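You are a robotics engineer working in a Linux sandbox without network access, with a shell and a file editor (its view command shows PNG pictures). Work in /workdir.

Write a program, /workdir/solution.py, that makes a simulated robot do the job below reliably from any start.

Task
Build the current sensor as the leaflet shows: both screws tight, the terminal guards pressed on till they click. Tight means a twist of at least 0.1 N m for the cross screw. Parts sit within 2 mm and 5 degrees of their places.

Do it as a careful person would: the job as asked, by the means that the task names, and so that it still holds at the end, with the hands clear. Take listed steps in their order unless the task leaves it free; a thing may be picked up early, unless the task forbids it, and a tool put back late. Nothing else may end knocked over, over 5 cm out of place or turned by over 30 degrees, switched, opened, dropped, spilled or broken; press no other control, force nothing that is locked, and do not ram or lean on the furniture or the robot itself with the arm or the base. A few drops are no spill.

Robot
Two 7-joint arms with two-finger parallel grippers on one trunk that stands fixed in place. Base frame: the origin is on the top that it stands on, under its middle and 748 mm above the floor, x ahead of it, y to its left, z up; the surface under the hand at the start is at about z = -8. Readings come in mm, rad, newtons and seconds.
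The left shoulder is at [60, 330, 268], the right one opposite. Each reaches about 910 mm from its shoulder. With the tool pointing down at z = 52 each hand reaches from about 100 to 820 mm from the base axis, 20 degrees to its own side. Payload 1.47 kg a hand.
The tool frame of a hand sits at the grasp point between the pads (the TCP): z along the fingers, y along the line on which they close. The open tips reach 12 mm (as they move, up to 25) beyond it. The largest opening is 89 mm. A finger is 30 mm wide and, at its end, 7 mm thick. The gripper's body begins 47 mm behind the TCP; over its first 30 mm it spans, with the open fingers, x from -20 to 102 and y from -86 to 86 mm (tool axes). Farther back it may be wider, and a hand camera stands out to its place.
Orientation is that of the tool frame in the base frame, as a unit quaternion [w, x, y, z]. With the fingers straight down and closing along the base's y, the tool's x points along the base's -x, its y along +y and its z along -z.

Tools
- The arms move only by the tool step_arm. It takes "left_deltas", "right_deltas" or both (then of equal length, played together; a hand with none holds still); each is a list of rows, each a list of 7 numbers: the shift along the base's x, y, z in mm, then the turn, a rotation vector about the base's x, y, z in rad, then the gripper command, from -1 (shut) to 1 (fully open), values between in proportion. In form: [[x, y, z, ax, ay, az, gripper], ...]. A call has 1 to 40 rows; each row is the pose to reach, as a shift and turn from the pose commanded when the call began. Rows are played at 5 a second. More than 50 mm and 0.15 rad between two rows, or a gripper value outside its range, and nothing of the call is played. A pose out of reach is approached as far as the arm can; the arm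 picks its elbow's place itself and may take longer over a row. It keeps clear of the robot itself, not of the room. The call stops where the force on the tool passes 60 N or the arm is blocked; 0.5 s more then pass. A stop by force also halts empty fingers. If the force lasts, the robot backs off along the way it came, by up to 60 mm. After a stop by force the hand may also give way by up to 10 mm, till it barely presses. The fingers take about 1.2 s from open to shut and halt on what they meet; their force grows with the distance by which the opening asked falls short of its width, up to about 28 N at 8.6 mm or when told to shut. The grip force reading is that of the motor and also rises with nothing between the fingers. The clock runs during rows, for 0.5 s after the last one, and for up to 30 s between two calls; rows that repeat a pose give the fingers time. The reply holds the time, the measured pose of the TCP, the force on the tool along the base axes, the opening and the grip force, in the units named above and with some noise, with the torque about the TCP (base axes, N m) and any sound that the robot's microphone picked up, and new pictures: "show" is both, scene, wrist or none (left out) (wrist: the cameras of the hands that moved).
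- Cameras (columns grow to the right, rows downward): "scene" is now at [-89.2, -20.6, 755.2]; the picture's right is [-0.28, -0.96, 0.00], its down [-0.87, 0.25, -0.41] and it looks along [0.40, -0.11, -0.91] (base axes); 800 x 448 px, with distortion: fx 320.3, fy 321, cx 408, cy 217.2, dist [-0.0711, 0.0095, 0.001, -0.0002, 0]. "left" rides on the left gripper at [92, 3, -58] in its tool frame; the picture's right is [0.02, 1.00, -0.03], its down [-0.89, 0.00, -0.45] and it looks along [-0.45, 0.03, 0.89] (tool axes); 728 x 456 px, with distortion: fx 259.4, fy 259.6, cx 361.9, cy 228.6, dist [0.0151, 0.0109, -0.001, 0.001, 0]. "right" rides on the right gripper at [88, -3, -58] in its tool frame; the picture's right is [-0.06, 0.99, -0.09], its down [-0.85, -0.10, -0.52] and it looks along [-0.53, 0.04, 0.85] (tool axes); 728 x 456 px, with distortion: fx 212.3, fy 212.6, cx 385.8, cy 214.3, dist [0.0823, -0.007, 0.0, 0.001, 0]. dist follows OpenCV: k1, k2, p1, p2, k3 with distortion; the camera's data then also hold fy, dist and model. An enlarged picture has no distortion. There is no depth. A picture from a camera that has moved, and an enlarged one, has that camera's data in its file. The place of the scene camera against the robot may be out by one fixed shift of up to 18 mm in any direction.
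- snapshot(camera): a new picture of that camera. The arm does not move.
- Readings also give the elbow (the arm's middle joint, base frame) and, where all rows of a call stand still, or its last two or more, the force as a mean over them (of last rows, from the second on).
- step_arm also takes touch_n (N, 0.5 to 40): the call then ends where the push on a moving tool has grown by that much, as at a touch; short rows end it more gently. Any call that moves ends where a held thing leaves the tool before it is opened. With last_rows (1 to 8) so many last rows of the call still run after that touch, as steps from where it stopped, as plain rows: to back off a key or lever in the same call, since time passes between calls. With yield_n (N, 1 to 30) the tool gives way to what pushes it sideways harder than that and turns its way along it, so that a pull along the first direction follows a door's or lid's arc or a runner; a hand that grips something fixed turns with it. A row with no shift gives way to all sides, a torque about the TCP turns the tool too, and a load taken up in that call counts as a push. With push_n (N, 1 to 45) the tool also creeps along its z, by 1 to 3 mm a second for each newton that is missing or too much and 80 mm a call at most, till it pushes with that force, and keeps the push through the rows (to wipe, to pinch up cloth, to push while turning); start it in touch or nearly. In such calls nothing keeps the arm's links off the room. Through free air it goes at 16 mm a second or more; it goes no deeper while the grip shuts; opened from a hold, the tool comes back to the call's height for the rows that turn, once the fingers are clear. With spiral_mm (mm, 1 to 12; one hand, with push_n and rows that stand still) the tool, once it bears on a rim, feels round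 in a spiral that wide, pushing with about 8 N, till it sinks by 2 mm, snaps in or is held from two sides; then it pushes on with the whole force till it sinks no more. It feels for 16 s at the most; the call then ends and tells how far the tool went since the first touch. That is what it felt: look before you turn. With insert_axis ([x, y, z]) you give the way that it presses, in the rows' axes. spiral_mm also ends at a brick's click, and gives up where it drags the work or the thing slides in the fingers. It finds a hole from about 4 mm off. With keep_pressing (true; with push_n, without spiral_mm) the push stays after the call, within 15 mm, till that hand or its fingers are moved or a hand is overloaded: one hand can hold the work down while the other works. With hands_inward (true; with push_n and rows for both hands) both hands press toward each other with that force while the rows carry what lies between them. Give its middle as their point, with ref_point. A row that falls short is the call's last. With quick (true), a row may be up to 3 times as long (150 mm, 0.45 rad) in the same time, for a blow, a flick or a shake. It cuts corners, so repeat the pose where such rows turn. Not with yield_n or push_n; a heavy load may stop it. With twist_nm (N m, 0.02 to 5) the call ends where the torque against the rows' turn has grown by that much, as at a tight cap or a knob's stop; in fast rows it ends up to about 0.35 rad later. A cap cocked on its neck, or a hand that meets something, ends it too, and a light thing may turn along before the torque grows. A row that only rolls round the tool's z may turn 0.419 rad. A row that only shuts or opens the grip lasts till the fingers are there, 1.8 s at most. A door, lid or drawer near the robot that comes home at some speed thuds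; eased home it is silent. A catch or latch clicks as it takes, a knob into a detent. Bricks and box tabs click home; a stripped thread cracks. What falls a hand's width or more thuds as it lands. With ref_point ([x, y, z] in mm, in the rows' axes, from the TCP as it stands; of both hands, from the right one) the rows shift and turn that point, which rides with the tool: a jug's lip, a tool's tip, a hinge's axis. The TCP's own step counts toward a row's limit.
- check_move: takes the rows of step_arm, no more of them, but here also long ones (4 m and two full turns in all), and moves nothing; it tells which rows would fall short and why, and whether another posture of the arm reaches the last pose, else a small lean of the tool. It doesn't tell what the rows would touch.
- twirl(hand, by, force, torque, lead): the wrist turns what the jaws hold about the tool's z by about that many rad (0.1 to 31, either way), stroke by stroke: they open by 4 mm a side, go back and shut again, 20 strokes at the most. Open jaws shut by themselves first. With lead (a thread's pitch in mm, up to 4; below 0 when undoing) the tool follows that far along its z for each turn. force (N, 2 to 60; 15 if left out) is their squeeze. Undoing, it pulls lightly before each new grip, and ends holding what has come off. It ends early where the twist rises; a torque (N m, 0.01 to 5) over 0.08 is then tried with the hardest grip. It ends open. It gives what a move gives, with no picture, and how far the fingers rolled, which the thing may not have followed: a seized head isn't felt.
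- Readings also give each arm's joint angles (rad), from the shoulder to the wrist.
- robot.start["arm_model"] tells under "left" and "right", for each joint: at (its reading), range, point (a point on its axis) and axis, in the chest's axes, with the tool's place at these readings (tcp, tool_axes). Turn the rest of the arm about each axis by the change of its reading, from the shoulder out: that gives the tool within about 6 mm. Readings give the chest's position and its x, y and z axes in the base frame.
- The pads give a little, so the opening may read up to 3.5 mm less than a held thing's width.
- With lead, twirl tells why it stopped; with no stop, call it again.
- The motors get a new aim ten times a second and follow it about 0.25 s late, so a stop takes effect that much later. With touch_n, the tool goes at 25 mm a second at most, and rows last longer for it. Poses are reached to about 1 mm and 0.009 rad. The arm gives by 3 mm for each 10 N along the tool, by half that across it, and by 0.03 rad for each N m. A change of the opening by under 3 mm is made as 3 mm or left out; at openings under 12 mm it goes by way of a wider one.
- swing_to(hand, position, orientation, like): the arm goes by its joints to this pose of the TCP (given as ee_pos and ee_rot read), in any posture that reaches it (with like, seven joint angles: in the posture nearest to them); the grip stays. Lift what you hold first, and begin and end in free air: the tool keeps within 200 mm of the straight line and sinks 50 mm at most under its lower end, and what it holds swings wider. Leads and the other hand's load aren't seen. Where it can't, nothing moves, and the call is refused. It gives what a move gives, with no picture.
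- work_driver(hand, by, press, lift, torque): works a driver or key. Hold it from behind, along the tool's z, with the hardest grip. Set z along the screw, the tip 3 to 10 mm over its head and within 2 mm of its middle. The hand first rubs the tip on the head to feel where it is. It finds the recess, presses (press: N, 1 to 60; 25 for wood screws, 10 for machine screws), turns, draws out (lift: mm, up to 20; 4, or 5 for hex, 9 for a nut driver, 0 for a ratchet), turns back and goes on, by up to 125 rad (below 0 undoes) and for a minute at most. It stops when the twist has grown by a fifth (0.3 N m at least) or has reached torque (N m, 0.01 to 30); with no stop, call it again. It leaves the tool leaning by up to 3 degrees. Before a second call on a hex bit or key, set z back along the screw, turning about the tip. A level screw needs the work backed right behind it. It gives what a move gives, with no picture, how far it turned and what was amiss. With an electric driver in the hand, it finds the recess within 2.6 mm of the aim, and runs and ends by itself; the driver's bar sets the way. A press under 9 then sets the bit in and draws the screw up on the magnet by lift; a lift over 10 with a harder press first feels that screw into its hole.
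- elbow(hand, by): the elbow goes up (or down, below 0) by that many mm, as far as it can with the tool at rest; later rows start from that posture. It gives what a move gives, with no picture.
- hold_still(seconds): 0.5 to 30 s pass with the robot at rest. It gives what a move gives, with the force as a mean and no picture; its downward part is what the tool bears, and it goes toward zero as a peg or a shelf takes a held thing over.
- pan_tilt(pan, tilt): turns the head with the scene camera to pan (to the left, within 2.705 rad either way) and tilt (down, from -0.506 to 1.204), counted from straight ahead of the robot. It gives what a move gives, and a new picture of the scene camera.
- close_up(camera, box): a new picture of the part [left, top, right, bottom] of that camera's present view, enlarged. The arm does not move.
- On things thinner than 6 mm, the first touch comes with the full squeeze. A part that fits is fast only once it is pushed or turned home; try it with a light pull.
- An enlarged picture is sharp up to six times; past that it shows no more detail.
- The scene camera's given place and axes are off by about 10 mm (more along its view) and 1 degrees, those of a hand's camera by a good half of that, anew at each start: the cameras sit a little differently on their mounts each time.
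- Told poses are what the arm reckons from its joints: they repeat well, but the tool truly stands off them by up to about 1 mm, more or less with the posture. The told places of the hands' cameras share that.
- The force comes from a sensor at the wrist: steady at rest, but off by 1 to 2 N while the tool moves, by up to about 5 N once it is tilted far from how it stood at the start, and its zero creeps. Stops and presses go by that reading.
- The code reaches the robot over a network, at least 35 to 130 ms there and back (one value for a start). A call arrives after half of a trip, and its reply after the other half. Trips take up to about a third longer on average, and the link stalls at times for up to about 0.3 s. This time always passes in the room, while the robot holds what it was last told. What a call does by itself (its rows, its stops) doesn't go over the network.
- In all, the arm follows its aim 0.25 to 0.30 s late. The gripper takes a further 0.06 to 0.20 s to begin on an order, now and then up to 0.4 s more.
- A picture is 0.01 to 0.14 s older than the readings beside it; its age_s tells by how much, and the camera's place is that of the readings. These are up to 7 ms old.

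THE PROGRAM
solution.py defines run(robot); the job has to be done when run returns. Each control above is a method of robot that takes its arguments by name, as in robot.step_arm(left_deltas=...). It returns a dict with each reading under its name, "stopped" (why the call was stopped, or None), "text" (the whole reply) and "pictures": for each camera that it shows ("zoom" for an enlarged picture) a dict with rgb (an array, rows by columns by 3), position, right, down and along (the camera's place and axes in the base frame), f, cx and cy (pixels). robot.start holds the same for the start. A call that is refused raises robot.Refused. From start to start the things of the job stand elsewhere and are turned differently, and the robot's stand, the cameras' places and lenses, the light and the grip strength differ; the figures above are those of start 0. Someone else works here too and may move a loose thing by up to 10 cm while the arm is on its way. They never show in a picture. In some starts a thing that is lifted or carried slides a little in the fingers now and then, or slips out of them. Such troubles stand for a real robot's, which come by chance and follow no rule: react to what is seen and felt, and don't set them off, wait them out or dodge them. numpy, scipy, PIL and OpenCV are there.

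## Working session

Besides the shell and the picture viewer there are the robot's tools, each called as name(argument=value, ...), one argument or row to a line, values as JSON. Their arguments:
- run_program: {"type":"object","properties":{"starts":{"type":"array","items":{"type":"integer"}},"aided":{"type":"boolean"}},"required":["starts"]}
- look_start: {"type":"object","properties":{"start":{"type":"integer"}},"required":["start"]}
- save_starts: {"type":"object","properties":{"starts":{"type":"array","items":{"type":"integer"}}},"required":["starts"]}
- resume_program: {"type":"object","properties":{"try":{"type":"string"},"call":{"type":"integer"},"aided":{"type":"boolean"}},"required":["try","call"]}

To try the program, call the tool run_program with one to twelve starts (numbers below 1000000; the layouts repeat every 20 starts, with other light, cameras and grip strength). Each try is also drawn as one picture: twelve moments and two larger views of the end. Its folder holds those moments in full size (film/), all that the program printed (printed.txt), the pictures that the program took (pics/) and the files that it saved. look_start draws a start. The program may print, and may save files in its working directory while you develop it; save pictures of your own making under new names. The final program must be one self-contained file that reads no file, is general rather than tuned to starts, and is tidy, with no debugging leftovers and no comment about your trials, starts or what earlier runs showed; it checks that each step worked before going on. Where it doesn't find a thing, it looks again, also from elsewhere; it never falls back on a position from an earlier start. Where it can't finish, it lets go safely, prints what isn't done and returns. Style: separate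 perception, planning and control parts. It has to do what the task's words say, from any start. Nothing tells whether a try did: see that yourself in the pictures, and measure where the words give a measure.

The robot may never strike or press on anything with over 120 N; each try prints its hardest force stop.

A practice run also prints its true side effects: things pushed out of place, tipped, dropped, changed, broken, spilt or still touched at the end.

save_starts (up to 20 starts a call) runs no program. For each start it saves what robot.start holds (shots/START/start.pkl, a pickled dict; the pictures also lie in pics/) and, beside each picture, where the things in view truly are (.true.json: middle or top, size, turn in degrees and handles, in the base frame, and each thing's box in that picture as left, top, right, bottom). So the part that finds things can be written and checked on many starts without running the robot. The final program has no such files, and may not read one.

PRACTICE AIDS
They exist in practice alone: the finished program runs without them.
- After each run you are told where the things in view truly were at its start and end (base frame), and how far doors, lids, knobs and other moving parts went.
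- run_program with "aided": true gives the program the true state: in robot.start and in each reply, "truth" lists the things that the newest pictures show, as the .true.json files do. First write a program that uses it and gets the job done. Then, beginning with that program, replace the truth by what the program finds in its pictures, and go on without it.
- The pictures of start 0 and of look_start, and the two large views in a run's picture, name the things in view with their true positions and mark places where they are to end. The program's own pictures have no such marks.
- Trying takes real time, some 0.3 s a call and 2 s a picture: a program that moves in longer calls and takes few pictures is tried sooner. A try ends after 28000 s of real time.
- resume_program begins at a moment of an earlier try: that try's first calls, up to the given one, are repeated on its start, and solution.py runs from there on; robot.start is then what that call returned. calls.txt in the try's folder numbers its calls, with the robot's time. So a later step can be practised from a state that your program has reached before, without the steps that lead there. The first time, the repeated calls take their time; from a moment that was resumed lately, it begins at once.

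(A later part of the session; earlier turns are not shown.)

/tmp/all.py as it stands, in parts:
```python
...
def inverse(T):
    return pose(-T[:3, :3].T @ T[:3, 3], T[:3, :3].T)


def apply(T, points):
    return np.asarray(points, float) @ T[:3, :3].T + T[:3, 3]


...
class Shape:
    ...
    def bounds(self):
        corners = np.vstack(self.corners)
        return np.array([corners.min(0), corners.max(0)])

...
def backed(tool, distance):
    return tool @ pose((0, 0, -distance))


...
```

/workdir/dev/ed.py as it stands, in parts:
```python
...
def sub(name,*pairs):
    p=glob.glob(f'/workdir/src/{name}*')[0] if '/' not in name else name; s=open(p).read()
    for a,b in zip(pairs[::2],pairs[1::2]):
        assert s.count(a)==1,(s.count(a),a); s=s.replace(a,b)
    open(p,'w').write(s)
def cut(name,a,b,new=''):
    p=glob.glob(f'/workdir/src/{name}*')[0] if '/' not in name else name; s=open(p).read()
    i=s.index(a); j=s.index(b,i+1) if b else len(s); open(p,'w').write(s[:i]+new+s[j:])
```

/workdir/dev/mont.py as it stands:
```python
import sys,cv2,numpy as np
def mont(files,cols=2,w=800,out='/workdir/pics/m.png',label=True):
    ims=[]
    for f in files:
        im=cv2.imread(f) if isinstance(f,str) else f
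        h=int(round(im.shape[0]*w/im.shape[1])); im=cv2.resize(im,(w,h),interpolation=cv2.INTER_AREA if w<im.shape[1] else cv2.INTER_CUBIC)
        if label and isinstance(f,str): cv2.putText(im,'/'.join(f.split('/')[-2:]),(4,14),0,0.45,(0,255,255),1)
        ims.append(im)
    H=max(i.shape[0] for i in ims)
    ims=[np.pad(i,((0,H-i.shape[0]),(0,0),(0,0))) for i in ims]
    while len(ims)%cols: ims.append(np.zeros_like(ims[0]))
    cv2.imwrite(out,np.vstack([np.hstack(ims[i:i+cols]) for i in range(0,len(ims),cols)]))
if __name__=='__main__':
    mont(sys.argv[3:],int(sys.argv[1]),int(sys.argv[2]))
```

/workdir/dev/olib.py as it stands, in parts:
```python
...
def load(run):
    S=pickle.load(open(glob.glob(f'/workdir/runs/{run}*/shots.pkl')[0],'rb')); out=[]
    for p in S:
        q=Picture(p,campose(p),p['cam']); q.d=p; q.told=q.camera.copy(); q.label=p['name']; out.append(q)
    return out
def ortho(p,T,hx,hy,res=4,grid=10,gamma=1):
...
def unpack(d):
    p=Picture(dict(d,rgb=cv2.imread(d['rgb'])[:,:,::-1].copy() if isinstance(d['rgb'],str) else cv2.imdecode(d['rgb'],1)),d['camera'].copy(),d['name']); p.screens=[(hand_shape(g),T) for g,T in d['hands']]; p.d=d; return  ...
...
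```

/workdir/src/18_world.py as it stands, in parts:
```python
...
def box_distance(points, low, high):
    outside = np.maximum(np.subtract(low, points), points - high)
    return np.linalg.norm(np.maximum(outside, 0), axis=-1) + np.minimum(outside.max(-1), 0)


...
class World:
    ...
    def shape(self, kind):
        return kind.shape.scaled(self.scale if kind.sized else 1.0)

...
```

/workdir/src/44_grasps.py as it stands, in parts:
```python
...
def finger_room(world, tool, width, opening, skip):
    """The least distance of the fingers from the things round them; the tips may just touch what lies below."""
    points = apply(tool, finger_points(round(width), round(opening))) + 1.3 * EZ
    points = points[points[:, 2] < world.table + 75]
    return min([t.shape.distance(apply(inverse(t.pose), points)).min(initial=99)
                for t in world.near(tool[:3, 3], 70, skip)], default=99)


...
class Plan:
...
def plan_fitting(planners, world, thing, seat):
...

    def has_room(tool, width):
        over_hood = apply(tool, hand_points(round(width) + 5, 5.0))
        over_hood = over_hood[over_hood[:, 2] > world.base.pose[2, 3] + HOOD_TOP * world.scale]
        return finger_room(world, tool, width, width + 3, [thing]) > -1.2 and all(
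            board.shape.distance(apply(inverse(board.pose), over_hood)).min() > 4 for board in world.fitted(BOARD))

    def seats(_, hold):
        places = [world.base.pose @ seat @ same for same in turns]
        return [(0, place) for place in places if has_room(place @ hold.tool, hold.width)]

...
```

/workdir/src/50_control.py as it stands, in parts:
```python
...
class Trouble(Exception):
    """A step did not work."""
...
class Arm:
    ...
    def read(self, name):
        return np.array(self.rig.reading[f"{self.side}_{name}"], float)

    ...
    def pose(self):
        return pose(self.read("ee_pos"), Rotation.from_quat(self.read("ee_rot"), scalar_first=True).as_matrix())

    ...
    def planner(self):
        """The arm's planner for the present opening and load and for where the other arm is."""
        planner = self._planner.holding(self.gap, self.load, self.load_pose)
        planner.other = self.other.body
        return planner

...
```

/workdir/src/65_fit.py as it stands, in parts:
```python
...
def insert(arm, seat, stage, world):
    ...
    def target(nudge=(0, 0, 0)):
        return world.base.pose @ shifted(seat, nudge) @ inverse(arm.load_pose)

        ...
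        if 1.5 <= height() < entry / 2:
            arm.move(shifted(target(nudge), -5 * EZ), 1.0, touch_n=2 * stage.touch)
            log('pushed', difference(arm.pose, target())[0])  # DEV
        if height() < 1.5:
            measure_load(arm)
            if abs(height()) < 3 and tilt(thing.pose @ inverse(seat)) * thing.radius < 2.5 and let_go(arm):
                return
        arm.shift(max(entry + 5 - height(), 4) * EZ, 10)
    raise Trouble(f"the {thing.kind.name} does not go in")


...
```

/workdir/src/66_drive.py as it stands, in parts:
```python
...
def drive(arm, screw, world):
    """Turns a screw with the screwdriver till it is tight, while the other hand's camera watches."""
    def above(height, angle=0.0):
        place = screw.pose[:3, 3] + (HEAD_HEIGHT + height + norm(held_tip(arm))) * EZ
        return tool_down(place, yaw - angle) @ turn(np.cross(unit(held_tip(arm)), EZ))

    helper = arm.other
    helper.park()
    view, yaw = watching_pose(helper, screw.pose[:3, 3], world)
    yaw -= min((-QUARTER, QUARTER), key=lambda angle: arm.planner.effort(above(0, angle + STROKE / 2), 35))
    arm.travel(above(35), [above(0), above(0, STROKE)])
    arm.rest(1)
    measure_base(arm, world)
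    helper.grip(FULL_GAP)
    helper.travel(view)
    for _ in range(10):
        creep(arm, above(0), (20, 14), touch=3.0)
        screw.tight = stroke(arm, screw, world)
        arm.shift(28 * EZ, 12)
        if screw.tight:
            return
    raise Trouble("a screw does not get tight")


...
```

```bash
cd /workdir; cat dev/res.sh dev/tr.sh dev/t18.py dev/t19.py; cat dev/main1.py; sed -n 1,140p dev/dlib.py
```

```text
#!/bin/bash
# res.sh [RUN CALL] : installs the dev harness, for a resume or for a fresh run
cd /workdir; cp dev/main1.py solution.py
[ -n "$1" ] && sed -i "s/^RESUME=None/RESUME=('$1',$2)/" solution.py
grep ^RESUME solution.py
#!/bin/bash
# tr.sh RUN : troubles per start
for d in /workdir/runs/$1*; do echo "== $(basename $d) $(grep '^END' $d/log.txt | cut -c1-60)"; grep '^TROUBLE\|Error' $d/log.txt | sed "s/TROUBLE //; s/'//g; s/fit_part, //; s/, /,/g; s/the //g" | cut -c1-${W:-150} | awk '{k=$0; sub(/ call .*/,"",k); n=$NF; if(k==p){printf " %s",n}else{printf "%s  %s", (NR>1?"\n":""), $0}; p=k} END{if(NR)print ""}'; done
exec(open('/workdir/dev/olib.py').read())
def d(p): return p and f"{p.arm.side[0]}{p.cost:.1f}"
for a in sys.argv[1:]:
    run,_,n=a.partition(':'); rig,world=offline(run,int(n) if n else None); out=[]
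    for stage in STAGES:
        for t in world.loose(stage.kind):
            t0=time.time(); seat=stage.seat(len(world.fitted(stage.kind)),world.scale); p=plan_fitting(rig.planners,world,t,seat); s=f'{t.kind.name[-5:]} {d(p)}'
            if not p:
                m=plan_moving(rig.planners,world,t); s+=f' {t.centre.round()} up{t.pose[2,:3]} mv {d(m)} {m and m.place[2,:3]}'
            out.append(s+f' ({time.time()-t0:.0f}s)')
            t.seat=seat; t.pose=world.base.pose@seat
    for t in world.loose(DRIVER): out.append(f'driver {d(plan_handing(rig.planners,world,t))}')
    print(a,'; '.join(out),flush=True)
exec(open('/workdir/dev/olib.py').read())
run,_,n=sys.argv[1].partition(':'); rig,world=offline(run,int(n) if n else None); xy=np.array(list(map(float,sys.argv[2:4])))
t=min(world.things[2:],key=lambda t:norm(t.centre[:2]-xy)); stage=next(s for s in STAGES if s.kind is t.kind); seat=stage.seat(0,world.scale)
print(t.kind.name,t.centre,'low',apply(t.pose,np.vstack(t.shape.corners))[:,2].min()-world.table,'near',[(o.kind and o.kind.name) for o in world.near(t.centre,t.radius+10,[t])])
H=fitting_holds(t,world.scale); F=free_holds(world,t,H); R=rough_holds(t,world.table); print(len(H),len(F),'rough',len(R),len(free_holds(world,t,R)))
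if not F:
    for h in H[:4]: T=t.pose@h.tool; print(' room',round(finger_room(world,T,h.width,h.width+5,[t]),1),'standoff',standoff(world,T,h.width+5,t))
for c,h,o in F[:2]:
  for arm,pl in rig.planners.items():
    tool=t.pose@h.tool; e=pl.effort(tool,60); L=pl.holding(h.width,t,inverse(h.tool)); s=f' {arm.side} {e:.1f}'
    if e<99:
      for same in t.kind.symmetries[:2]:
        end=world.base.pose@seat@same@h.tool; ws=list(L.routes(backed(tool,LIFT),shifted(end,35*EZ)))
        s+=f' | put {pl.effort(end,50):.1f} room {L.hand_room([backed(tool,LIFT),shifted(end,35*EZ)])} routes {[len(w) for w in ws]} {L.carriage(tool,end)[0]:.1f}'
    print(s)
exec(open('/workdir/dev/dlib.py').read())
RESUME=None
def run(robot):
    robot=Spy(robot); SPY.append(robot); todo=list(steps())
    if RESUME: rig,world=load_state(robot,glob.glob('/workdir/runs/%s*/state_%d.pkl'%RESUME)[0]); todo=todo[1:]
    else: world=World(); rig=Rig(robot,world)
    try: work(rig,world,todo)
    except Exception: log(traceback.format_exc()); print('CRASHED')
    log('END real',round(time.time()-robot.t0),'cpu',round(time.process_time()),'left',[n for n,_ in todo]); pickle.dump(KEPT,open('kept.pkl','wb'))
# development harness: loads src, logs calls, keeps pictures
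import builtins,glob,os,pickle,time,traceback,sys
for _f in sorted(glob.glob('/workdir/src/[0-9]*.py')): exec(compile(open(_f).read(),_f,'exec'))
np.set_printoptions(precision=2,suppress=True,linewidth=220)
_log=open('log.txt','w')
def log(*a): builtins.print(*a,file=_log,flush=True)
class Spy:
    def __init__(s,robot): s._r=robot; s.start=robot.start; s.Refused=robot.Refused; s.n=0; s.truth={}; s.t0=time.time()
    def __getattr__(s,name):
        f=getattr(s._r,name)
        def g(**kw):
            if time.time()-s.t0>LIMIT[0]: raise TimeoutError('real time')
            s.n+=1; side='left' if 'left_deltas' in kw else 'right' if 'right_deltas' in kw else kw.get('hand')
            short={k:(f'{len(v)}x{np.array(v[-1])}' if k.endswith('deltas') else np.array(v) if isinstance(v,list) else v) for k,v in kw.items() if k!='orientation'}
            short=' '.join(f'{k}={v}' for k,v in short.items())
            try: r=f(**kw)
            except s.Refused as e: log(f'  #{s.n} {name} {short} REFUSED {e}'); raise
            if name=='check_move': log(f'  #{s.n} {name} {short} {r["text"][:200]}')
            elif side and 't' in r:
                extra=r['text'].split('head pan, tilt')[-1].split('\n',1)[1:]
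                log(f'  #{s.n} t{r["t"]} {name} {short} -> {r[side+"_ee_pos"]} F{r[side+"_ft_force"]} M{r[side+"_moment"]} g{r[side+"_finger_gap"]}', np.array(r[side+'_joint angles']) if name=='swing_to' else '', ' | '.join(extra).replace('\n',' | ').replace('the force on the tool changed by as much as was asked; the commanded pose now lies on the row\'s line, as far along as the tool got','TOUCH')[:400],*[f'{k}={r[k]}' for k in r if 'sound' in k or 'heard' in k])
            else: log(f'  #{s.n} {name} {short}')
            s.last=r
            return r
        return g
def stash(p):
    os.makedirs('kept',exist_ok=True); path=os.path.abspath(f'kept/{len(KEPT)}.jpg'); cv2.imwrite(path,p.rgb[:,:,::-1],[cv2.IMWRITE_JPEG_QUALITY,97,cv2.IMWRITE_JPEG_SAMPLING_FACTOR,cv2.IMWRITE_JPEG_SAMPLING_FACTOR_444]); return path
def pack(p,**kw): return dict(rgb=stash(p),f=p.focal[0],fy=p.focal[1],cx=p.centre[0],cy=p.centre[1],dist=p.dist,camera=p.camera,name=p.name,hands=[(sh.gap,T) for sh,T in p.screens],**kw)
KEPT=[]; SPY=[]; LIMIT=[4200]
def keep(pictures,label,**kw):
    for p in pictures: KEPT.append(pack(p,label=label,n=SPY[0].n,truth=SPY[0].last.get('truth'),**kw))
def world_state(world):
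    kn=lambda t: t.kind.name if t.kind else None
    return dict(more={k:getattr(world,k) for k in ('base_home','surveyed')},homes={k.name:v for k,v in world.homes.items()},table=world.table,scale=world.scale,things=[(kn(t),{k:v for k,v in t.__dict__.items() if k not in('kind','shape')}) for t in world.things])
def save_state(rig,world,name):
    st=dict(n=SPY[0].n,backdrop=world.backdrop.__dict__,**world_state(world),
      cams=[(c.told,c.error) for c in (rig.scene,*[a.camera for a in rig.arms])],opening=[a.opening for a in rig.arms],start={k:v for k,v in SPY[0].start.items()})
    pickle.dump(st,open(f'state_{name}.pkl','wb'))
def load_state(robot,path):
    st=pickle.load(open(path,'rb')); now=robot.start; robot.start=st['start']; robot.n=st['n']; world=World(); rig=Rig(robot,world)
    world.__dict__.update(st.get('more',{})); world.table=st['table']; world.resize(st['scale']); world.backdrop.__dict__.update(st['backdrop'])
    for i,(k,d) in enumerate(st['things']):
        if i>1: kind=next(x for x in KINDS if x.name==k); world.things.append(Thing(kind,world.shape(kind),None))
        world.things[i].__dict__.update(d)
    world.homes={k:st['homes'][k.name] for k in KINDS if k.name in st['homes']}
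    for c,(t,e) in zip((rig.scene,*[a.camera for a in rig.arms]),st['cams']): c.told,c.error=t,e
    for a,o in zip(rig.arms,st['opening']): a.opening=o
    rig.call('hold_still',seconds=0.5)
    return rig,world
```

```bash
cd /workdir; sed -n 1,164p src/16_models.py; cat dev/t26.py
```

```text
SIGNS = (-1, 1)

# Sizes at scale 1. The base's x runs along it, its y toward the two pins, its z up from its underside.
PITCH, STUD_Y, PIN, SCREW_X = 42.52, 41.6, (21.26, 14.18), 70.4
FLOOR_Z, PEDESTAL_Z, STUD_Z, LEDGE_Z, TOWER_Z = 3.8, 10.45, 23.16, 28.3, 32.43
BAR_THICKNESS, GUARD_HEIGHT, HOOD_HEIGHT, HOOD_WALL, HOOD_PAD = 3.75, 13.23, 21.6, 2.84, 5.65
CONNECTOR_Y, CONNECTOR_RADIUS = -7.55, 7.0
HEAD_RADIUS, HEAD_HEIGHT, SHANK, SHAFT = 5.15, 3.8, 11.33, 92.0
PLATE_THICKNESS = 10.0
FULL_GAP = 88.8


def base_shape():
    s = Shape(2.5)
    s.prism(rectangle(81.2, 49.08), 0, FLOOR_Z, "t")
    for x in (-PITCH, 0, PITCH):
        s.loop(lifted(rectangle(17.05, 10.73, x), 7.93))
        s.loop(lifted(rectangle(15.3, 8.75, x), 7.93))
        for k in SIGNS:
            s.prism(rectangle(8.34, 7.89, x, k * 40.21), FLOOR_Z, PEDESTAL_Z, "ts")
            s.cylinder(x, k * STUD_Y, PEDESTAL_Z + 4, STUD_Z - 1, 2.82, edges="s")
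            s.circle(x, k * STUD_Y, STUD_Z, 1.89)
    for k in SIGNS:
        s.cylinder(k * PIN[0], PIN[1], FLOOR_Z, LEDGE_Z, 3.73)
        s.cylinder(k * PIN[0], PIN[1], LEDGE_Z, 33.0, 1.86, edges="s")
        s.prism(rectangle(7.12, 23.26, k * SCREW_X, 0, 1.9), FLOOR_Z, TOWER_Z, "ts")
        s.prism(rectangle(1.79, 20.69, k * 61.48), FLOOR_Z, LEDGE_Z, "ts")
        s.circle(k * SCREW_X, 0, TOWER_Z - 0.6, 2.9)
    return s


def fixture_shape():
    """The blue plate with its frame; the origin lies on the plate, under the base."""
    s = Shape(4.0)
    x, y = 87.55, 53.45
    s.prism(rectangle(x + 24.5, y + 12.5), -PLATE_THICKNESS, 0, "t")
    s.loop(lifted(rectangle(x, y), 4.55))
    s.loop(lifted(rectangle(x + 8.82, y + 8.82, chamfer=3.08), 4.55))
    for k in SIGNS:
        s.prism(rectangle(4.4, y + 5.7, k * (x + 4.41)), 0, 4.55, "")
        s.prism(rectangle(x + 5.7, 4.4, 0, k * (y + 4.41)), 0, 4.55, "")
        for j in SIGNS:
            s.cylinder(k * (x + 16.79), j * (y + 0.67), 0, 2.62, 4.38, edges="t")
    return s


def core_shape():
    s = Shape(1.0)
    x, y, gap, floor, top = 14.12, 7.52, 8.52, 5.62, 22.65
    outline = [(-x, 0), (x, 0), (x, top), (gap, top), (gap, floor), (-gap, floor), (-gap, top), (-x, top)]
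    for k in SIGNS:
        s.loop([(a, k * y, b) for a, b in outline])
        s.prism(rectangle((x - gap) / 2, y, k * (x + gap) / 2), 0, top, "")
    for a, b in outline:
        s.line((a, -y, b), (a, y, b))
    s.prism(rectangle(x, y), 0, floor, "")
    return s


def bar_shape():
    s = Shape(1.5)
    s.prism(rectangle(50.17, 7.64, chamfer=1.9), 0, BAR_THICKNESS, "tb")
    for k in SIGNS:
        for z in (0, BAR_THICKNESS):
            s.circle(k * STUD_Y, 0, z, 3.1)
    return s


def block_shape():
    s = Shape(1.0)
    for k in SIGNS:
        s.prism(rectangle(12.15, 1.2, 0, k * 9.04), 0.2, 13.35)
    s.prism(rectangle(8.12, 7.84), 0, 13.6, "tb")
    for x in (-4.26, 0, 4.26):
        s.loop(lifted(rectangle(1.19, 3.8, x), 13.6))
    return s


def board_shape():
    s = Shape(2.0)
    s.prism(rectangle(62.45, 20.79, chamfer=1.9), 0, 1.9, "t")
    for k in SIGNS:
        s.circle(k * PIN[0], PIN[1], 1.9, 2.24)
        s.prism(rectangle(3.88, 2.88, k * 42.45, -1.89), 1.9, 2.88, "t")
    s.cylinder(0, CONNECTOR_Y, 1.9, 17.8, CONNECTOR_RADIUS, edges="s")
    for radius in (4.75, 6.15):
        s.circle(0, CONNECTOR_Y, 19.1, radius)
    return s


def hood_shape():
    s = Shape(2.5)
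    x, y = 80.83, 26.5
    s.prism(rectangle(x, y), HOOD_HEIGHT - HOOD_WALL, HOOD_HEIGHT, "t")
    s.circle(0, CONNECTOR_Y, HOOD_HEIGHT, 8.34)
    for k in SIGNS:
        s.circle(k * SCREW_X, 0, HOOD_HEIGHT, 3.27)
        s.prism(rectangle(x, HOOD_WALL / 2, 0, k * (y - HOOD_WALL / 2)), 0, HOOD_HEIGHT, "")
        s.prism(rectangle(8.7, y, k * (x - 8.7)), HOOD_HEIGHT - HOOD_PAD, HOOD_HEIGHT, "")
        s.line((-x, k * y, 0), (x, k * y, 0))
        for j in SIGNS:
            s.line((j * x, k * y, 0), (j * x, k * y, HOOD_HEIGHT))
    return s


def guard_shape():
    s = Shape(1.5)
    top = lifted(rectangle(54.3, 6.4), GUARD_HEIGHT - 0.2)
    s.solid([*lifted(rectangle(54.8, 6.6), 9.45), *top])
    s.loop(top)
    s.prism(rectangle(54.8, 6.55, chamfer=1.85), 0, 9.45, "bs")
    for x in (-PITCH, 0, PITCH):
        s.circle(x, 0, 0, 3.25)
    return s


def screw_shape():
    """The origin lies under the head, z points from the tip to the head."""
    s = Shape(0.6)
    s.cylinder(0, 0, 0, HEAD_HEIGHT - 1, HEAD_RADIUS, edges="sb")
    s.cylinder(0, 0, HEAD_HEIGHT - 1, HEAD_HEIGHT, HEAD_RADIUS, 4.07, edges="t")
    s.cylinder(0, 0, 1 - SHANK, 0, 2.79, edges="s")
    s.cylinder(0, 0, -SHANK, 1 - SHANK, 1.94, 2.79, edges="b")
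    return s


def driver_shape():
    """The origin lies at the handle's front end, z points from the tip to the handle, which is flatter along x."""
    s = Shape(2.0, roughness=1.0)
    profile = [(2, 11.0), (7, 12.2), (17, 11.2), (24, 11.6), (44, 14.8), (64, 15.4), (88, 15.5), (97, 12.5), (102, 5.0)]
    for (low, radius), (high, top_radius) in zip(profile, profile[1:]):
        s.cylinder(0, 0, low, high, radius, top_radius, "st" if high == 24 else "s")
    s.circle(0, 0, 85.5, 15.6)
    s.cylinder(0, 0, -SHAFT, 2, 2.6, edges="s")
    s.corners = [corners * (0.92, 1, 1) for corners in s.corners]
    return s


def tip_shape():
    """The screwdriver's shaft; the origin lies at its point."""
    s = Shape(0.6)
    s.cylinder(0, 0, 0, 3.2, 0.6, 2.45, edges="sb")
    s.cylinder(0, 0, 3.2, 13.6, 2.45, edges="st")
    s.spacing = 1.5
    s.cylinder(0, 0, 13.6, SHAFT - 25, 2.6, edges="s")
    return s


def rack_shape(half_span, half_length, height):
    s = Shape(2.5)
    for k in SIGNS:
        s.prism(rectangle(4.0, half_length, k * half_span), 0, height)
    s.prism(rectangle(half_span - 4.0, 4.0), 0, 4.0, "tb")
    return s


def holder_shape():
    s = Shape(1.5)
    s.prism(rectangle(34.1, 13.3, chamfer=1.9), 0, 13.25, "tb")
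    for k in SIGNS:
        s.circle(k * 17.0, 0, 12.5, 3.2)
    return s


# screw insertions: direction of the hand against the base, stop heights
exec(open('/workdir/dev/olib.py').read())
import re
for run in sorted(glob.glob(f'/workdir/runs/{sys.argv[1]}*')):
    D=pickle.load(open(f'{run}/kept.pkl','rb')); L=open(f'{run}/log.txt').read().split('\n'); n=0; crept=[]; last=''
    for l in L:
        m=re.match(r'  #(\d+) ',l)
        if m: n=int(m[1]); last=l
        if l.startswith('crept'): crept.append((n,float(l.strip(']').split()[-1]),re.search(r'F\[.*?\] M\[.*?\]',last)[0]))
    prev=-99; out=[]
    for n,h,fm in crept:
        d=[d for d in D if d['label']=='held' and d['n']<n][-1]
        if d['kind']!='screw': continue
        if n-prev>14:
            B=[e for e in D if e['label']=='base' and e['n']<n][-1]['fit']; T=inverse(B)@d['tool']; s=(inverse(B)@d['fit'])[0,3]
            out.append(f"\n   #{n} dir {np.degrees(np.arctan2(T[1,2],np.sign(s)*T[0,2])):.0f} {fm if h<-1.5 else ''}:")
        out.append(f'{-h:.1f}'); prev=n
    print(run[-3:],*out[:60])
```

```bash
cd /workdir; cat dev/olib.py dev/show.py dev/ed.py; python3 dev/t26.py 035
```

```text
import pickle,os,sys,glob,time
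sys.path.insert(0,'/workdir/dev')
for f in sorted(glob.glob('/workdir/src/[0-9]*.py')): exec(compile(open(f).read(),f,'exec'))
from mont import mont
np.set_printoptions(precision=2,suppress=True,linewidth=200)
def campose(p): 
    U,_,V=np.linalg.svd(np.stack([p['right'],p['down'],p['along']],1)); return pose(p['position'],U@V)
def load(run):
    S=pickle.load(open(glob.glob(f'/workdir/runs/{run}*/shots.pkl')[0],'rb')); out=[]
    for p in S:
        q=Picture(p,campose(p),p['cam']); q.d=p; q.told=q.camera.copy(); q.label=p['name']; out.append(q)
    return out
def ortho(p,T,hx,hy,res=4,grid=10,gamma=1):
    xs=np.arange(-hx*res,hx*res+1)/res; ys=-np.arange(-hy*res,hy*res+1)/res
    G=np.stack([*np.meshgrid(xs,ys),np.zeros((len(ys),len(xs)))],-1)
    im=p.colours(apply(T,G))[:,:,::-1]; im=(255*(im/255.)**gamma).astype(np.uint8).copy()
    if grid:
        o=im.copy()
        for v in range(-int(hx//grid)*grid,int(hx)+1,grid):
            u=int((v+hx)*res); cv2.line(o,(u,0),(u,im.shape[0]),(0,255,255),1)
        for v in range(-int(hy//grid)*grid,int(hy)+1,grid):
            u=int((hy-v)*res); cv2.line(o,(0,u),(im.shape[1],u),(0,255,255),1)
        im=cv2.addWeighted(im,0.75,o,0.25,0)
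        for v in range(-int(hx//grid)*grid,int(hx)+1,grid): cv2.putText(im,str(v),(int((v+hx)*res)-8,10),0,0.33,(0,0,255),1)
        for v in range(-int(hy//grid)*grid,int(hy)+1,grid): cv2.putText(im,str(v),(0,int((hy-v)*res)+3),0,0.33,(0,0,255),1)
    return im
def draw(p,items,up=2,gamma=1,screens=()):
    im=cv2.resize((255*(p.rgb[:,:,::-1]/255.)**gamma).astype(np.uint8),None,fx=up,fy=up,interpolation=cv2.INTER_CUBIC)
    for k,(sh,T) in enumerate(items):
        P,_=visible_edges(p,sh,T,screens)
        for u in p.project(apply(T,P)): cv2.circle(im,tuple(np.round(((u+0.5)*up-0.5)*16).astype(int)),20,[(0,0,255),(0,255,255),(255,0,255),(255,255,0)][k%4],-1,cv2.LINE_AA,4)
    return im
def unpack(d):
    p=Picture(dict(d,rgb=cv2.imread(d['rgb'])[:,:,::-1].copy() if isinstance(d['rgb'],str) else cv2.imdecode(d['rgb'],1)),d['camera'].copy(),d['name']); p.screens=[(hand_shape(g),T) for g,T in d['hands']]; p.d=d; return p
log=print
def make_world(st):
    world=World(); world.__dict__.update(st.get('more',{})); world.table=st['table']; world.resize(st['scale'])
    if 'backdrop' in st: world.backdrop.__dict__.update(st['backdrop'])
    for i,(k,d) in enumerate(st['things']):
        if i>1: kind=next(x for x in KINDS if x.name==k); world.things.append(Thing(kind,world.shape(kind),None))
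        world.things[i].__dict__.update(d)
    return world
def offline(run,n=None):
    fs=sorted(glob.glob(f'/workdir/runs/{run}*/state_*'),key=lambda f:int(f.split('_')[-1][:-4])); f=fs[1] if n is None else min(fs,key=lambda f:abs(int(f.split('_')[-1][:-4])-n))
    st=pickle.load(open(f,'rb')); world=make_world(st)
    class R: start=st['start']
    rig=Rig(R,world)
    for c,(t,e) in zip((rig.scene,*[a.camera for a in rig.arms]),st['cams']): c.told,c.error=t,e
    return rig,world
def rebackdrop(run,world):
    D=pickle.load(open(glob.glob(f'/workdir/runs/{run}*/kept.pkl')[0],'rb'))
    world.backdrop=find_backdrop(PlanView(unpack(next(d for d in D if d['label']=='survey')),(-80,-660),(700,660),world.table+7,2.0),world)
# show.py RUN label [indices] | show.py RUN:call RUN:call ... : overlays of kept pictures
exec(open('/workdir/dev/olib.py').read())
def get(name):
    run=glob.glob(f'/workdir/runs/{name}*')[0]; D=pickle.load(open(f'{run}/kept.pkl','rb')); st=sorted(glob.glob(f'{run}/state_*'))
    scale=float(os.environ.get('S',0)) or pickle.load(open(st[0],'rb'))['scale']
    return [dict(d,scale=scale) for d in D]
if ':' in sys.argv[1]:
    D=[]
    for a in sys.argv[1:]:
        name,calls=a.split(':'); A=get(name)
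        for c in calls.split(','):
            lab=c.rstrip('0123456789'); n=int(c[len(lab):]); D.append(min((d for d in A if d['label'].startswith(lab)),key=lambda d:abs(d['n']-n)))
            if D[-1]['label']=='tip': D[-1:]=[d for d in A if d['n']==D[-1]['n']]
else:
    D=[d for d in get(sys.argv[1]) if d['label'] in sys.argv[2].split(',')]
    if len(sys.argv)<4: print([d['n'] for d in D]); sys.exit()
    D=[D[int(i)] for i in sys.argv[3].split(',')]
ims=[]
for d in D:
    p=unpack(d); scale=d['scale']; sh=next((k.shape for k in KINDS if k.name==d.get('kind')),base_shape()).scaled(scale)
    im=draw(p,[(sh,d['fit'])]+[(globals()[n+'_shape']().scaled(scale),T) for n,T in d.get('more',[])] if 'fit' in d and not os.environ.get('RAW') else [],2 if p.size[0]<1000 else 1,float(os.environ.get('G',0.8))); cv2.putText(im,f"{d['label']} #{d['n']}",(8,30),0,1,(0,255,255),2); ims.append(im)
n=len(ims); cols=1 if n==1 else 2 if n<=4 else 3; mont(ims,cols,{1:1000,2:640,3:500}[cols])
import glob
def sub(name,*pairs):
    p=glob.glob(f'/workdir/src/{name}*')[0] if '/' not in name else name; s=open(p).read()
    for a,b in zip(pairs[::2],pairs[1::2]):
        assert s.count(a)==1,(s.count(a),a); s=s.replace(a,b)
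    open(p,'w').write(s)
def cut(name,a,b,new=''):
    p=glob.glob(f'/workdir/src/{name}*')[0] if '/' not in name else name; s=open(p).read()
    i=s.index(a); j=s.index(b,i+1) if b else len(s); open(p,'w').write(s[:i]+new+s[j:])
120 
   #809 dir -22 F[0.3, -0.7, 1.8] M[-0.11, -0.12, -0.02]: 8.4 8.7 -1.3 
   #884 dir 68 : -0.5
121 
   #695 dir 45 : 0.0 
   #802 dir 90 : -1.3
122 
   #680 dir -23 : -1.3 
   #775 dir -45 : -1.9
123 
   #646 dir 0 F[0.5, -0.2, 0.0] M[0.02, 0.03, 0.07]: 10.5 9.6 9.2 9.6 10.0 9.5 9.1 9.1 9.1 8.6 
   #736 dir -0 F[0.7, -0.3, 0.9] M[-0.04, 0.02, 0.11]: 9.0 9.0 9.2 8.7 9.0 9.1 9.6 9.9 8.6 8.3 
   #825 dir -0 F[0.9, -0.2, 1.2] M[-0.07, 0.0, 0.11]: 8.6 8.0 8.6 8.2 8.0 8.3 7.9 8.1 8.8 8.2 
   #919 dir 0 F[1.0, -0.4, 1.7] M[-0.15, 0.03, 0.16]: 8.6 9.3 8.8 8.6 8.9 8.7 8.6 8.8 8.3 8.3 
   #1011 dir 0 F[1.0, 0.0, 1.7] M[-0.14, 0.01, 0.14]: 8.5 8.7 8.4 8.0 7.9 7.8 8.2 8.4 7.6 8.4 
   #1104 dir 0 F[1.0, -0.1, 1.9] M[-0.15, 0.01, 0.17]: 7.4 7.2 7.0 7.1
125 
   #622 dir 23 F[0.4, 0.1, 0.4] M[-0.04, 0.0, 0.05]: 9.3 -1.0 
   #692 dir 113 : -1.2
127 
   #703 dir -0 F[-0.3, -0.1, 1.4] M[-0.18, -0.02, 0.0]: 6.5 6.5 6.3 5.8 5.7 6.7 5.7 5.8 6.3 5.6 
   #811 dir -45 F[-0.2, -2.3, 1.1] M[0.01, -0.05, -0.23]: 5.6 -0.6 
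   #911 dir 135 : -0.3
129 
   #690 dir -45 : -0.5 
   #755 dir -135 : -0.9
130 
   #644 dir 0 F[-0.4, 0.4, 0.6] M[-0.06, -0.01, -0.07]: 10.0 9.8 9.8 9.2 10.1 10.0 10.2 9.7 10.1 10.2 
   #736 dir -45 : -0.0
132 
   #705 dir 0 F[2.5, 1.8, -1.9] M[0.24, 0.06, 0.37]: 9.3 9.3 9.0 9.3 9.2 8.5 8.9 8.8 9.1 8.8 
   #794 dir -0 F[2.1, 2.2, -1.1] M[0.15, 0.07, 0.32]: 8.4 8.6 8.3 8.4 10.2 9.8 9.6 10.0 9.5 10.0 
   #881 dir -0 F[2.4, 2.0, -0.8] M[0.12, 0.09, 0.37]: 9.4 9.4 9.3 9.3 9.4 9.5 10.0 9.5 9.6 9.1 
   #967 dir 0 F[2.6, 2.1, -1.2] M[0.17, 0.06, 0.39]: 9.3 9.2 8.9 8.7 9.1 9.5 9.9 10.0 9.8 10.2 
   #1054 dir -0 F[2.3, 1.9, -1.7] M[0.19, 0.08, 0.36]: 9.8 9.4 9.4 9.8 9.7 9.5 9.5 9.6 10.0 9.8 
   #1231 dir -45 : 0.4
133
144
146 
   #590 dir 67 : 1.0 
   #852 dir -45 : -1.2
```

```bash
cd /workdir; cat > /tmp/e.py <<'E'
from ed import *
cut('44_grasps','    def has_room(tool, width):','    def seats(_, hold):','''    def has_room(tool, width):
        wrist = apply(inverse(world.base.pose), backed(tool, 90)[:3, 3])
        over_hood = box_distance(wrist[:2], *world.shape(HOOD).bounds[:, :2]) < 30
        return finger_room(world, tool, width, width + 3, [thing]) > -1.2 and not (over_hood and thing.kind is SCREW)

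''')
sub('65_fit','''    raise Trouble(f"the {thing.kind.name} does not go in")''','''    arm.planner.setbacks.append((3, target()))
    raise Trouble(f"the {thing.kind.name} does not go in")''')
E
cd dev; PYTHONPATH=. python3 /tmp/e.py; cd ..; grep -n "^tip\|TROUBLE\|=====" runs/035_start127/log.txt | sed -n '/tighten/,$p' | cut -c1-150 | head -60
```

```text
1267:===== tighten call 937 real 2689
1331:tip 0.62 [ -0.42   3.6  178.25] screw 0.78 4.0 way [ -1.    -2.58 -11.08]
1336:tip 0.64 [ -0.3    3.51 178.07] screw 0.82 4.0 way [ 0.16  0.76 -3.94]
1345:tip 0.63 [ -0.75   2.98 177.93] screw 0.8 3.8 way [ -0.91   0.53 -14.29]
1350:tip 0.63 [ -0.9    2.86 178.34] screw 0.79 3.9 way [ 0.29 -0.52 -4.8 ]
1359:tip 0.6 [ -2.59   2.67 178.11] screw 0.82 3.5 way [ -1.94   1.97 -14.51]
1364:tip 0.64 [ -1.97   2.58 177.95] screw 0.83 3.5 way [ 0.78 -0.03 -4.76]
1373:tip 0.6 [ -2.41   1.92 178.33] screw 0.83 3.2 way [  0.63   2.02 -13.54]
1378:tip 0.63 [ -2.05   2.72 177.83] screw 0.81 3.3 way [-0.88 -0.21 -4.36]
1383:tip 0.63 [ -2.05   2.53 177.98] screw 0.83 3.4 way [ 0.17 -0.12 -5.09]
1392:tip 0.64 [ -2.78   2.42 178.03] screw 0.82 3.0 way [  0.33   1.46 -14.49]
1397:tip 0.63 [ -2.7    2.4  177.84] screw 0.8 3.1 way [ 0.37  0.53 -4.52]
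1406:tip 0.62 [ -3.53   2.35 177.89] screw 0.72 2.9 way [ -0.69  -0.26 -13.72]
1411:tip 0.63 [ -3.55   2.1  177.68] screw 0.82 2.9 way [ 1.02 -0.22 -4.47]
1416:tip 0.62 [ -3.6    1.67 178.03] screw 0.82 2.7 way [ 0.08 -0.13 -4.17]
1425:tip 0.63 [ -3.47   1.94 177.79] screw 0.83 2.5 way [ -0.44   0.7  -13.88]
1430:tip 0.63 [ -3.34   1.76 177.85] screw 0.82 2.5 way [-0.43 -0.11 -4.43]
1439:tip 0.61 [ -4.88   1.86 177.41] screw 0.87 2.3 way [ -1.01   1.15 -14.64]
1444:tip 0.62 [ -3.96   1.55 177.73] screw 0.83 2.3 way [ 0.83 -0.38 -4.93]
1449:tip 0.63 [ -4.11   1.64 177.61] screw 0.79 2.5 way [-0.19 -0.14 -4.65]
1458:tip 0.64 [ -5.03   1.44 177.29] screw 0.87 2.2 way [ -1.3    0.85 -14.02]
1463:tip 0.65 [ -5.04   1.37 177.67] screw 0.83 2.1 way [-0.23 -0.12 -3.69]
1472:tip 0.64 [ -5.86   1.47 177.54] screw 0.82 1.8 way [ -0.62  -0.06 -14.59]
1477:tip 0.61 [ -5.74   1.56 177.47] screw 0.81 1.9 way [ 0.43 -0.01 -4.57]
1481:TROUBLE Trouble('a screw does not get tight') ['tighten_screws', 'drive'] call 1117
1511:===== tighten call 1142 real 3338
1570:tip 0.62 [ -0.35   2.2  176.76] screw 0.77 1.9 way [ -1.26  -1.44 -13.6 ]
1575:tip 0.61 [ -0.36   2.1  177.19] screw 0.72 1.8 way [-0.09 -0.05 -4.45]
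1584:tip 0.63 [ -0.89   1.81 176.77] screw 0.7 1.5 way [ -0.96   0.31 -15.03]
1589:tip 0.64 [ -0.91   1.41 177.01] screw 0.73 1.6 way [ 0.29  0.9  -3.43]
1594:tip 0.61 [ -1.02   1.48 176.92] screw 0.69 1.6 way [ 0.02 -0.16 -4.34]
1603:tip 0.62 [ -1.96   1.73 176.75] screw 0.7 1.3 way [ -1.02   0.92 -14.59]
1608:tip 0.61 [ -1.91   1.39 176.88] screw 0.77 1.3 way [ 0.57  0.68 -4.94]
1617:tip 0.62 [ -3.28   1.37 176.95] screw 0.68 1.3 way [ -1.21   0.84 -14.46]
1622:tip 0.61 [ -2.52   0.93 176.8 ] screw 0.64 1.2 way [ 0.76 -0.18 -4.38]
1629:tip 0.66 [ -0.3    0.81 176.08] screw 0.69 1.4 way [-1.91 -1.24 -4.54]
1645:tip 0.6 [ -2.78   0.78 176.55] screw 0.73 1.5 way [ -1.45   2.07 -12.48]
1650:tip 0.61 [ -2.78   0.65 176.56] screw 0.77 1.5 way [-0.66  0.18 -4.1 ]
1657:tip 0.63 [ -2.66   0.56 176.45] screw 0.76 1.5 way [ 0.17 -0.51 -4.12]
1719:===== terminal guard call 1314 real 3705
1788:===== terminal guard call 1366 real 3792
1820:TROUBLE Lost('the terminal guard has slipped out of the fingers') ['fit_part', 'put_in', 'insert', 'travel', 'pass_through', 'play', 'check_load'
1821:===== terminal guard call 1390 real 3842
1897:TROUBLE Lost('the terminal guard has slipped out of the fingers') ['fit_part', 'fetch', 'make_way', 'lay_down', 'travel', 'pass_through', 'play',
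1898:===== terminal guard call 1449 real 3948
```

```bash
cd /workdir; grep -h "twirl\|^seated.*\[.*\]$" runs/035_start12[0157]/log.txt | grep -A1 twirl | grep -v "^--" | sed 's/F\[.*M\[[^]]*\]//' | cut -c1-230 | head -40
```

```text
  #835 t1070.9 twirl hand=right by=31 force=15 lead=0.25 -> [287.6, -34.8, 67.4]  g16.0  fingers rolled: 18.151 | strokes: 7
  #836 t1147.0 twirl hand=right by=17.849 force=15 lead=0.25 -> [287.1, -34.8, 65.8]  g16.0  fingers rolled: 15.882 | strokes: 8 | stopped: it turns too hard, or the strokes slip, at about 0.14 N m
seated 0.82 -0.1 [-0.29 -0.83 -0.06]
  #898 t1287.3 twirl hand=right by=31 force=15 lead=0.25 -> [373.2, -147.0, 66.6]  g16.8  fingers rolled: 18.5 | strokes: 8
  #899 t1346.9 twirl hand=right by=17.5 force=15 lead=0.25 -> [373.4, -147.2, 65.6]  g16.0  fingers rolled: 15.708 | strokes: 6
seated 0.7 0.2 [-0.21  0.09  0.24]
  #710 t845.1 twirl hand=right by=31 force=15 lead=0.25 -> [349.9, -21.5, 72.4]  g17.0  fingers rolled: 19.199 | strokes: 7
  #711 t909.5 twirl hand=right by=16.801 force=15 lead=0.25 -> [348.7, -22.3, 71.4]  g36.3  fingers rolled: 7.086 | strokes: 7
  #712 t949.8 twirl hand=right by=9.714999999999998 force=15 lead=0.25 -> [347.9, -21.7, 71.9]  g17.0  fingers rolled: 9.721 | strokes: 5
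seated 0.87 0.6 [ 0.63 -0.68  0.56]
  #817 t1128.4 twirl hand=right by=31 force=15 lead=0.25 -> [355.2, -168.2, 71.6]  g16.3  fingers rolled: 14.731 | strokes: 7
  #818 t1194.1 twirl hand=right by=21.269 force=15 lead=0.25 -> [355.1, -169.3, 71.6]  g17.8  fingers rolled: 10.228 | strokes: 9
  #819 t1267.4 twirl hand=right by=11.040999999999999 force=15 lead=0.25 -> [354.9, -169.8, 71.7]  g17.0  fingers rolled: 11.03 | strokes: 10
seated 0.75 0.5 [ 0.7  -0.28  0.53]
  #643 t757.1 twirl hand=left by=31 force=15 lead=0.25 -> [340.4, 75.9, 69.7]  g16.3  fingers rolled: 18.5 | strokes: 7
  #644 t819.5 twirl hand=left by=17.5 force=15 lead=0.25 -> [338.7, 75.8, 68.8]  g17.3  fingers rolled: 11.519 | strokes: 7 | stopped: it turns too hard, or the strokes slip, at about 0.15 N m
seated 0.75 0.2 [-0.48 -0.35  0.2 ]
  #708 t941.3 twirl hand=right by=31 force=15 lead=0.25 -> [354.7, -71.4, 69.6]  g16.0  fingers rolled: 19.373 | strokes: 7
  #709 t1006.1 twirl hand=right by=16.627 force=15 lead=0.25 -> [354.3, -71.8, 69.0]  g16.3  fingers rolled: 12.444 | strokes: 7 | stopped: it turns too hard, or the strokes slip, at about 0.13 N m
seated 0.76 0.6 [ 0.49 -0.45  0.56]
  #834 t1050.1 twirl hand=left by=31 force=15 lead=0.25 -> [335.1, 126.0, 72.7]  g16.5  fingers rolled: 15.045 | strokes: 7
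  #835 t1125.2 twirl hand=left by=20.955 force=15 lead=0.25 -> [335.8, 125.3, 72.1]  g17.2  fingers rolled: 11.327 | strokes: 9
  #836 t1181.0 twirl hand=left by=9.627999999999998 force=15 lead=0.25 -> [336.3, 124.2, 71.9]  g16.1  fingers rolled: 6.493 | strokes: 8 | stopped: it turns too hard, or the strokes slip, at about 0.35 N m
seated 0.83 0.3 [-0.06 -0.24  0.31]
  #926 t1369.7 twirl hand=right by=31 force=15 lead=0.25 -> [335.2, -20.7, 71.5]  g17.2  fingers rolled: 11.519 | strokes: 7 | stopped: it turns too hard, or the strokes slip, at about 0.22 N m
seated 0.85 3.7 [-0.03 -0.46  3.72]
```

```bash
cd /workdir; W=130 dev/tr.sh 035_start13; W=130 dev/tr.sh 035_start14
```

```text
== 035_start130 END real 3774 cpu 690 left ['screw 2', 'tightening the screw
  Trouble(screw does not go in) [put_in,insert] call 691
  Lost(screw lies where no hand gets at it) [fetch] call 835
  Lost(screw is not where it seemed to be) [fetch,make_way,make_sure_of] call 880 1015
  Lost(screw is not where it seemed to be) [fetch,take,make_sure_of] call 1050
  Lost(screw is not where it seemed to be) [fetch,make_way,make_sure_of] call 1236 1370
  Trouble(no screw is to be seen) [fetch,locate] call 1505
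  Lost(screw lies where no hand gets at it) [fetch] call 1600
  Lost(screw is not where it seemed to be) [fetch,make_way,make_sure_of] call 1647
  Lost(screw lies where no hand gets at it) [fetch] call 1840
  Lost(screw is not where it seemed to be) [fetch,make_way,make_sure_of] call 1886 2030
== 035_start132 END real 3185 cpu 421 left ['screw 2', 'tightening the screw
  Lost(bar has slipped out of fingers) [fetch,take,move,play,check_load] call 225
  Lost(screw has slipped out of fingers) [put_in,insert,travel,pass_through,play,check_load] call 619
  Trouble(screw does not go in) [put_in,insert] call 755 843 929 1016 1100
  Lost(screw has slipped out of fingers) [put_in,insert,travel,pass_through,play,check_load] call 1129
  Lost(screw lies where no hand gets at it) [fetch] call 1324
  Lost(screw is not where it seemed to be) [fetch,make_way,make_sure_of] call 1430 1546
  Unreachable(no camera gets near screw) [fetch,make_way,hover] call 1604 1604 1604 1604 1604 1604 1604 1604 1604
== 035_start133 END real 4203 cpu 1005 left ['board 1', 'hood 1', 'screw 1',
  Lost(board is not where it seemed to be) [fetch,take,make_sure_of] call 556 621
  Trouble(no board is to be seen) [fetch,locate] call 807 993 1181 1366
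  Lost(board is not where it seemed to be) [fetch,make_way,make_sure_of] call 1583
  Trouble(board does not go in) [put_in,insert] call 1692 1778 1871
  TimeoutError: real time
== 035_start144 END real 4214 cpu 1161 left ['hood 1', 'screw 1', 'screw 2',
  Lost(bar has slipped out of fingers) [put_in,insert,travel,pass_through,play,check_load] call 266
  Lost(hood is not where it seemed to be) [fetch,make_way,make_sure_of] call 743
  Trouble(no hood is to be seen) [fetch,locate] call 929 1101 1270 1442 1612 1781 1957
  TimeoutError: real time
== 035_start146 END real 3195 cpu 353 left []
  Lost(screw is not where it seemed to be) [fetch,make_way,make_sure_of] call 629 655
  Lost(screw is not where it seemed to be) [fetch,take,make_sure_of] call 681
  Lost(screw is not where it seemed to be) [fetch,make_way,make_sure_of] call 751
```

```bash
cd /workdir; sed -i 's/    for _ in range(10):\n        creep/XX/' src/66_drive.py; cat > /tmp/e.py <<'E'
from ed import *
sub('66_drive','    for _ in range(10):\n        creep','    for _ in range(24):\n        creep')
E
cd dev; PYTHONPATH=. python3 /tmp/e.py; cd ..; grep -n "^look screw\|^make way\|^plans" runs/035_start130/log.txt | sed -n '12,40p' | cut -c1-160; grep -n "^look screw" runs/035_start132/log.txt | cut -c1-160 | tail -12; python3 - <<'E'
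import pickle
for r in ('130','132'):
    D=pickle.load(open(f'/workdir/runs/035_start{r}/kept.pkl','rb')); print(sorted({d['n'] for d in D if d['label']=='look' and d['kind']=='screw'}))
E
```

```text
704:plans [('right', 6.0, [245.0, -328.0, 4.0])] cpu 141
767:plans [('left', 2.0, [122.0, -148.0, 4.0])] cpu 154
825:plans [None, ('left', 4.3, [212.0, 127.0, -3.0])] cpu 159
842:look screw 0.86 [214.53 125.16  -1.5 ] [-0.26  0.28  0.18] 76 views 3
956:plans [None, ('right', 3.5, [300.0, 220.0, -3.0])] cpu 166
971:look screw 0.82 [300.87 224.99  -1.24] [1.03 1.29 0.99] 76 views 3
1036:plans [None] cpu 170
1037:make way screw [239.68  77.61  -6.16] None
1038:make way None [325.38  39.67  -0.53] None
1039:make way None [325.66  39.26  19.87] None
1040:make way hood [325.66  39.26  31.28] None
1041:make way screw holder [205.57  36.07  -1.08] None
1055:look screw 0.77 [243.84  74.53  -1.63] [ 1.2  -0.54  3.76] 76 views 3
1056:plans [None] cpu 181
1057:make way screw [240.77  76.87  -2.62] None
1058:make way None [325.38  39.67  -0.53] None
1059:make way None [325.66  39.26  19.87] None
1060:make way hood [325.66  39.26  31.28] None
1061:make way screw holder [206.87  35.94  -1.49] None
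1077:look screw 0.82 [244.1   74.95  -1.33] [0.25 0.42 0.3 ] 76 views 3
1078:plans [None] cpu 192
1079:make way screw [241.03  77.29  -2.32] None
1080:make way None [325.38  39.67  -0.53] None
1081:make way None [325.66  39.26  19.87] None
1082:make way hood [325.66  39.26  31.28] None
1083:make way screw holder [205.76  36.03  -1.43] None
1097:look screw 0.76 [243.74  75.05  -1.69] [-0.36  0.11 -0.36] 76 views 3
1098:plans [None] cpu 202
1099:make way screw [240.7   77.43  -2.67] None
1636:look screw 0.87 [335.59 208.67   3.55] [ -8.74 -10.07 -23.93] 179 views 3
1655:look screw 0.75 [390.82 -87.52   4.31] [1.41 0.77 0.65] 76 views 3
1694:look screw 0.75 [417.82 -96.12   4.29] [-0.26  0.36  0.63] 76 views 3
1773:look screw 0.93 [334.96 208.63   3.41] [-0.63 -0.04 -0.13] 180 views 3
1789:look screw 0.84 [335.23 208.99   3.43] [0.27 0.36 0.02] 180 views 3
1805:look screw 0.94 [335.53 208.64   3.55] [ 0.3  -0.34  0.12] 180 views 3
1820:look screw 0.89 [335.42 208.62   3.29] [-0.11 -0.02 -0.26] 180 views 3
1834:look screw 0.94 [334.96 209.39   3.37] [-0.46  0.77  0.08] 180 views 3
1850:look screw 0.95 [335.19 208.98   2.82] [ 0.23 -0.42 -0.56] 180 views 3
1893:look screw 0.8 [335.39 208.53   3.03] [  0.2   -0.45 -18.73] 180 views 3
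1977:look screw 0.42 [467.2  312.46  12.78] [-0.4  -6.83  9.12] 85 views 3
2113:look screw 0.42 [495.38  -3.84   4.91] [-0.26 -0.56  1.26] 76 views 3
[623, 712, 774, 787, 798, 809, 822, 835, 869, 880, 1015, 1050, 1184, 1197, 1210, 1223, 1236, 1370, 1505, 1539, 1550, 1561, 1574, 1587, 1600, 1634, 1647, 1780, 1792, 1804, 1816, 1828, 1840, 1875, 1886, 2019, 2030]
[607, 653, 684, 772, 860, 946, 1033, 1117, 1163, 1176, 1207, 1268, 1280, 1292, 1302, 1312, 1324, 1357, 1430, 1546]
```

```bash
cd /workdir; cat > dev/sv.py <<'E'
# sv.py RUN[:index] x y half ... : plan view crops of survey pictures
exec(open('/workdir/dev/olib.py').read())
ims=[]; A=sys.argv[1:]
for a,x,y,h in zip(A[::4],A[1::4],A[2::4],A[3::4]):
    run,_,i=a.partition(':'); D=[d for d in pickle.load(open(glob.glob(f'/workdir/runs/{run}*/kept.pkl')[0],'rb')) if d['label']=='survey']
    p=unpack(D[int(i or 0)]); h=int(h); ims.append(ortho(p,pose((float(x),float(y),0),rot(-QUARTER*EZ)),h,h,max(200//h,1),0))
mont(ims,min(len(ims),3),400)
E
python3 dev/sv.py 035_start130 241 77 70 035_start132:-1 335 209 70 035_start133 120 -202 100 035_start144 499 -375 200; cp pics/m.png pics/m2.png; RAW=1 python3 dev/show.py 035_start130:look798 035_start132:look1292
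```

```text
(no output)
```

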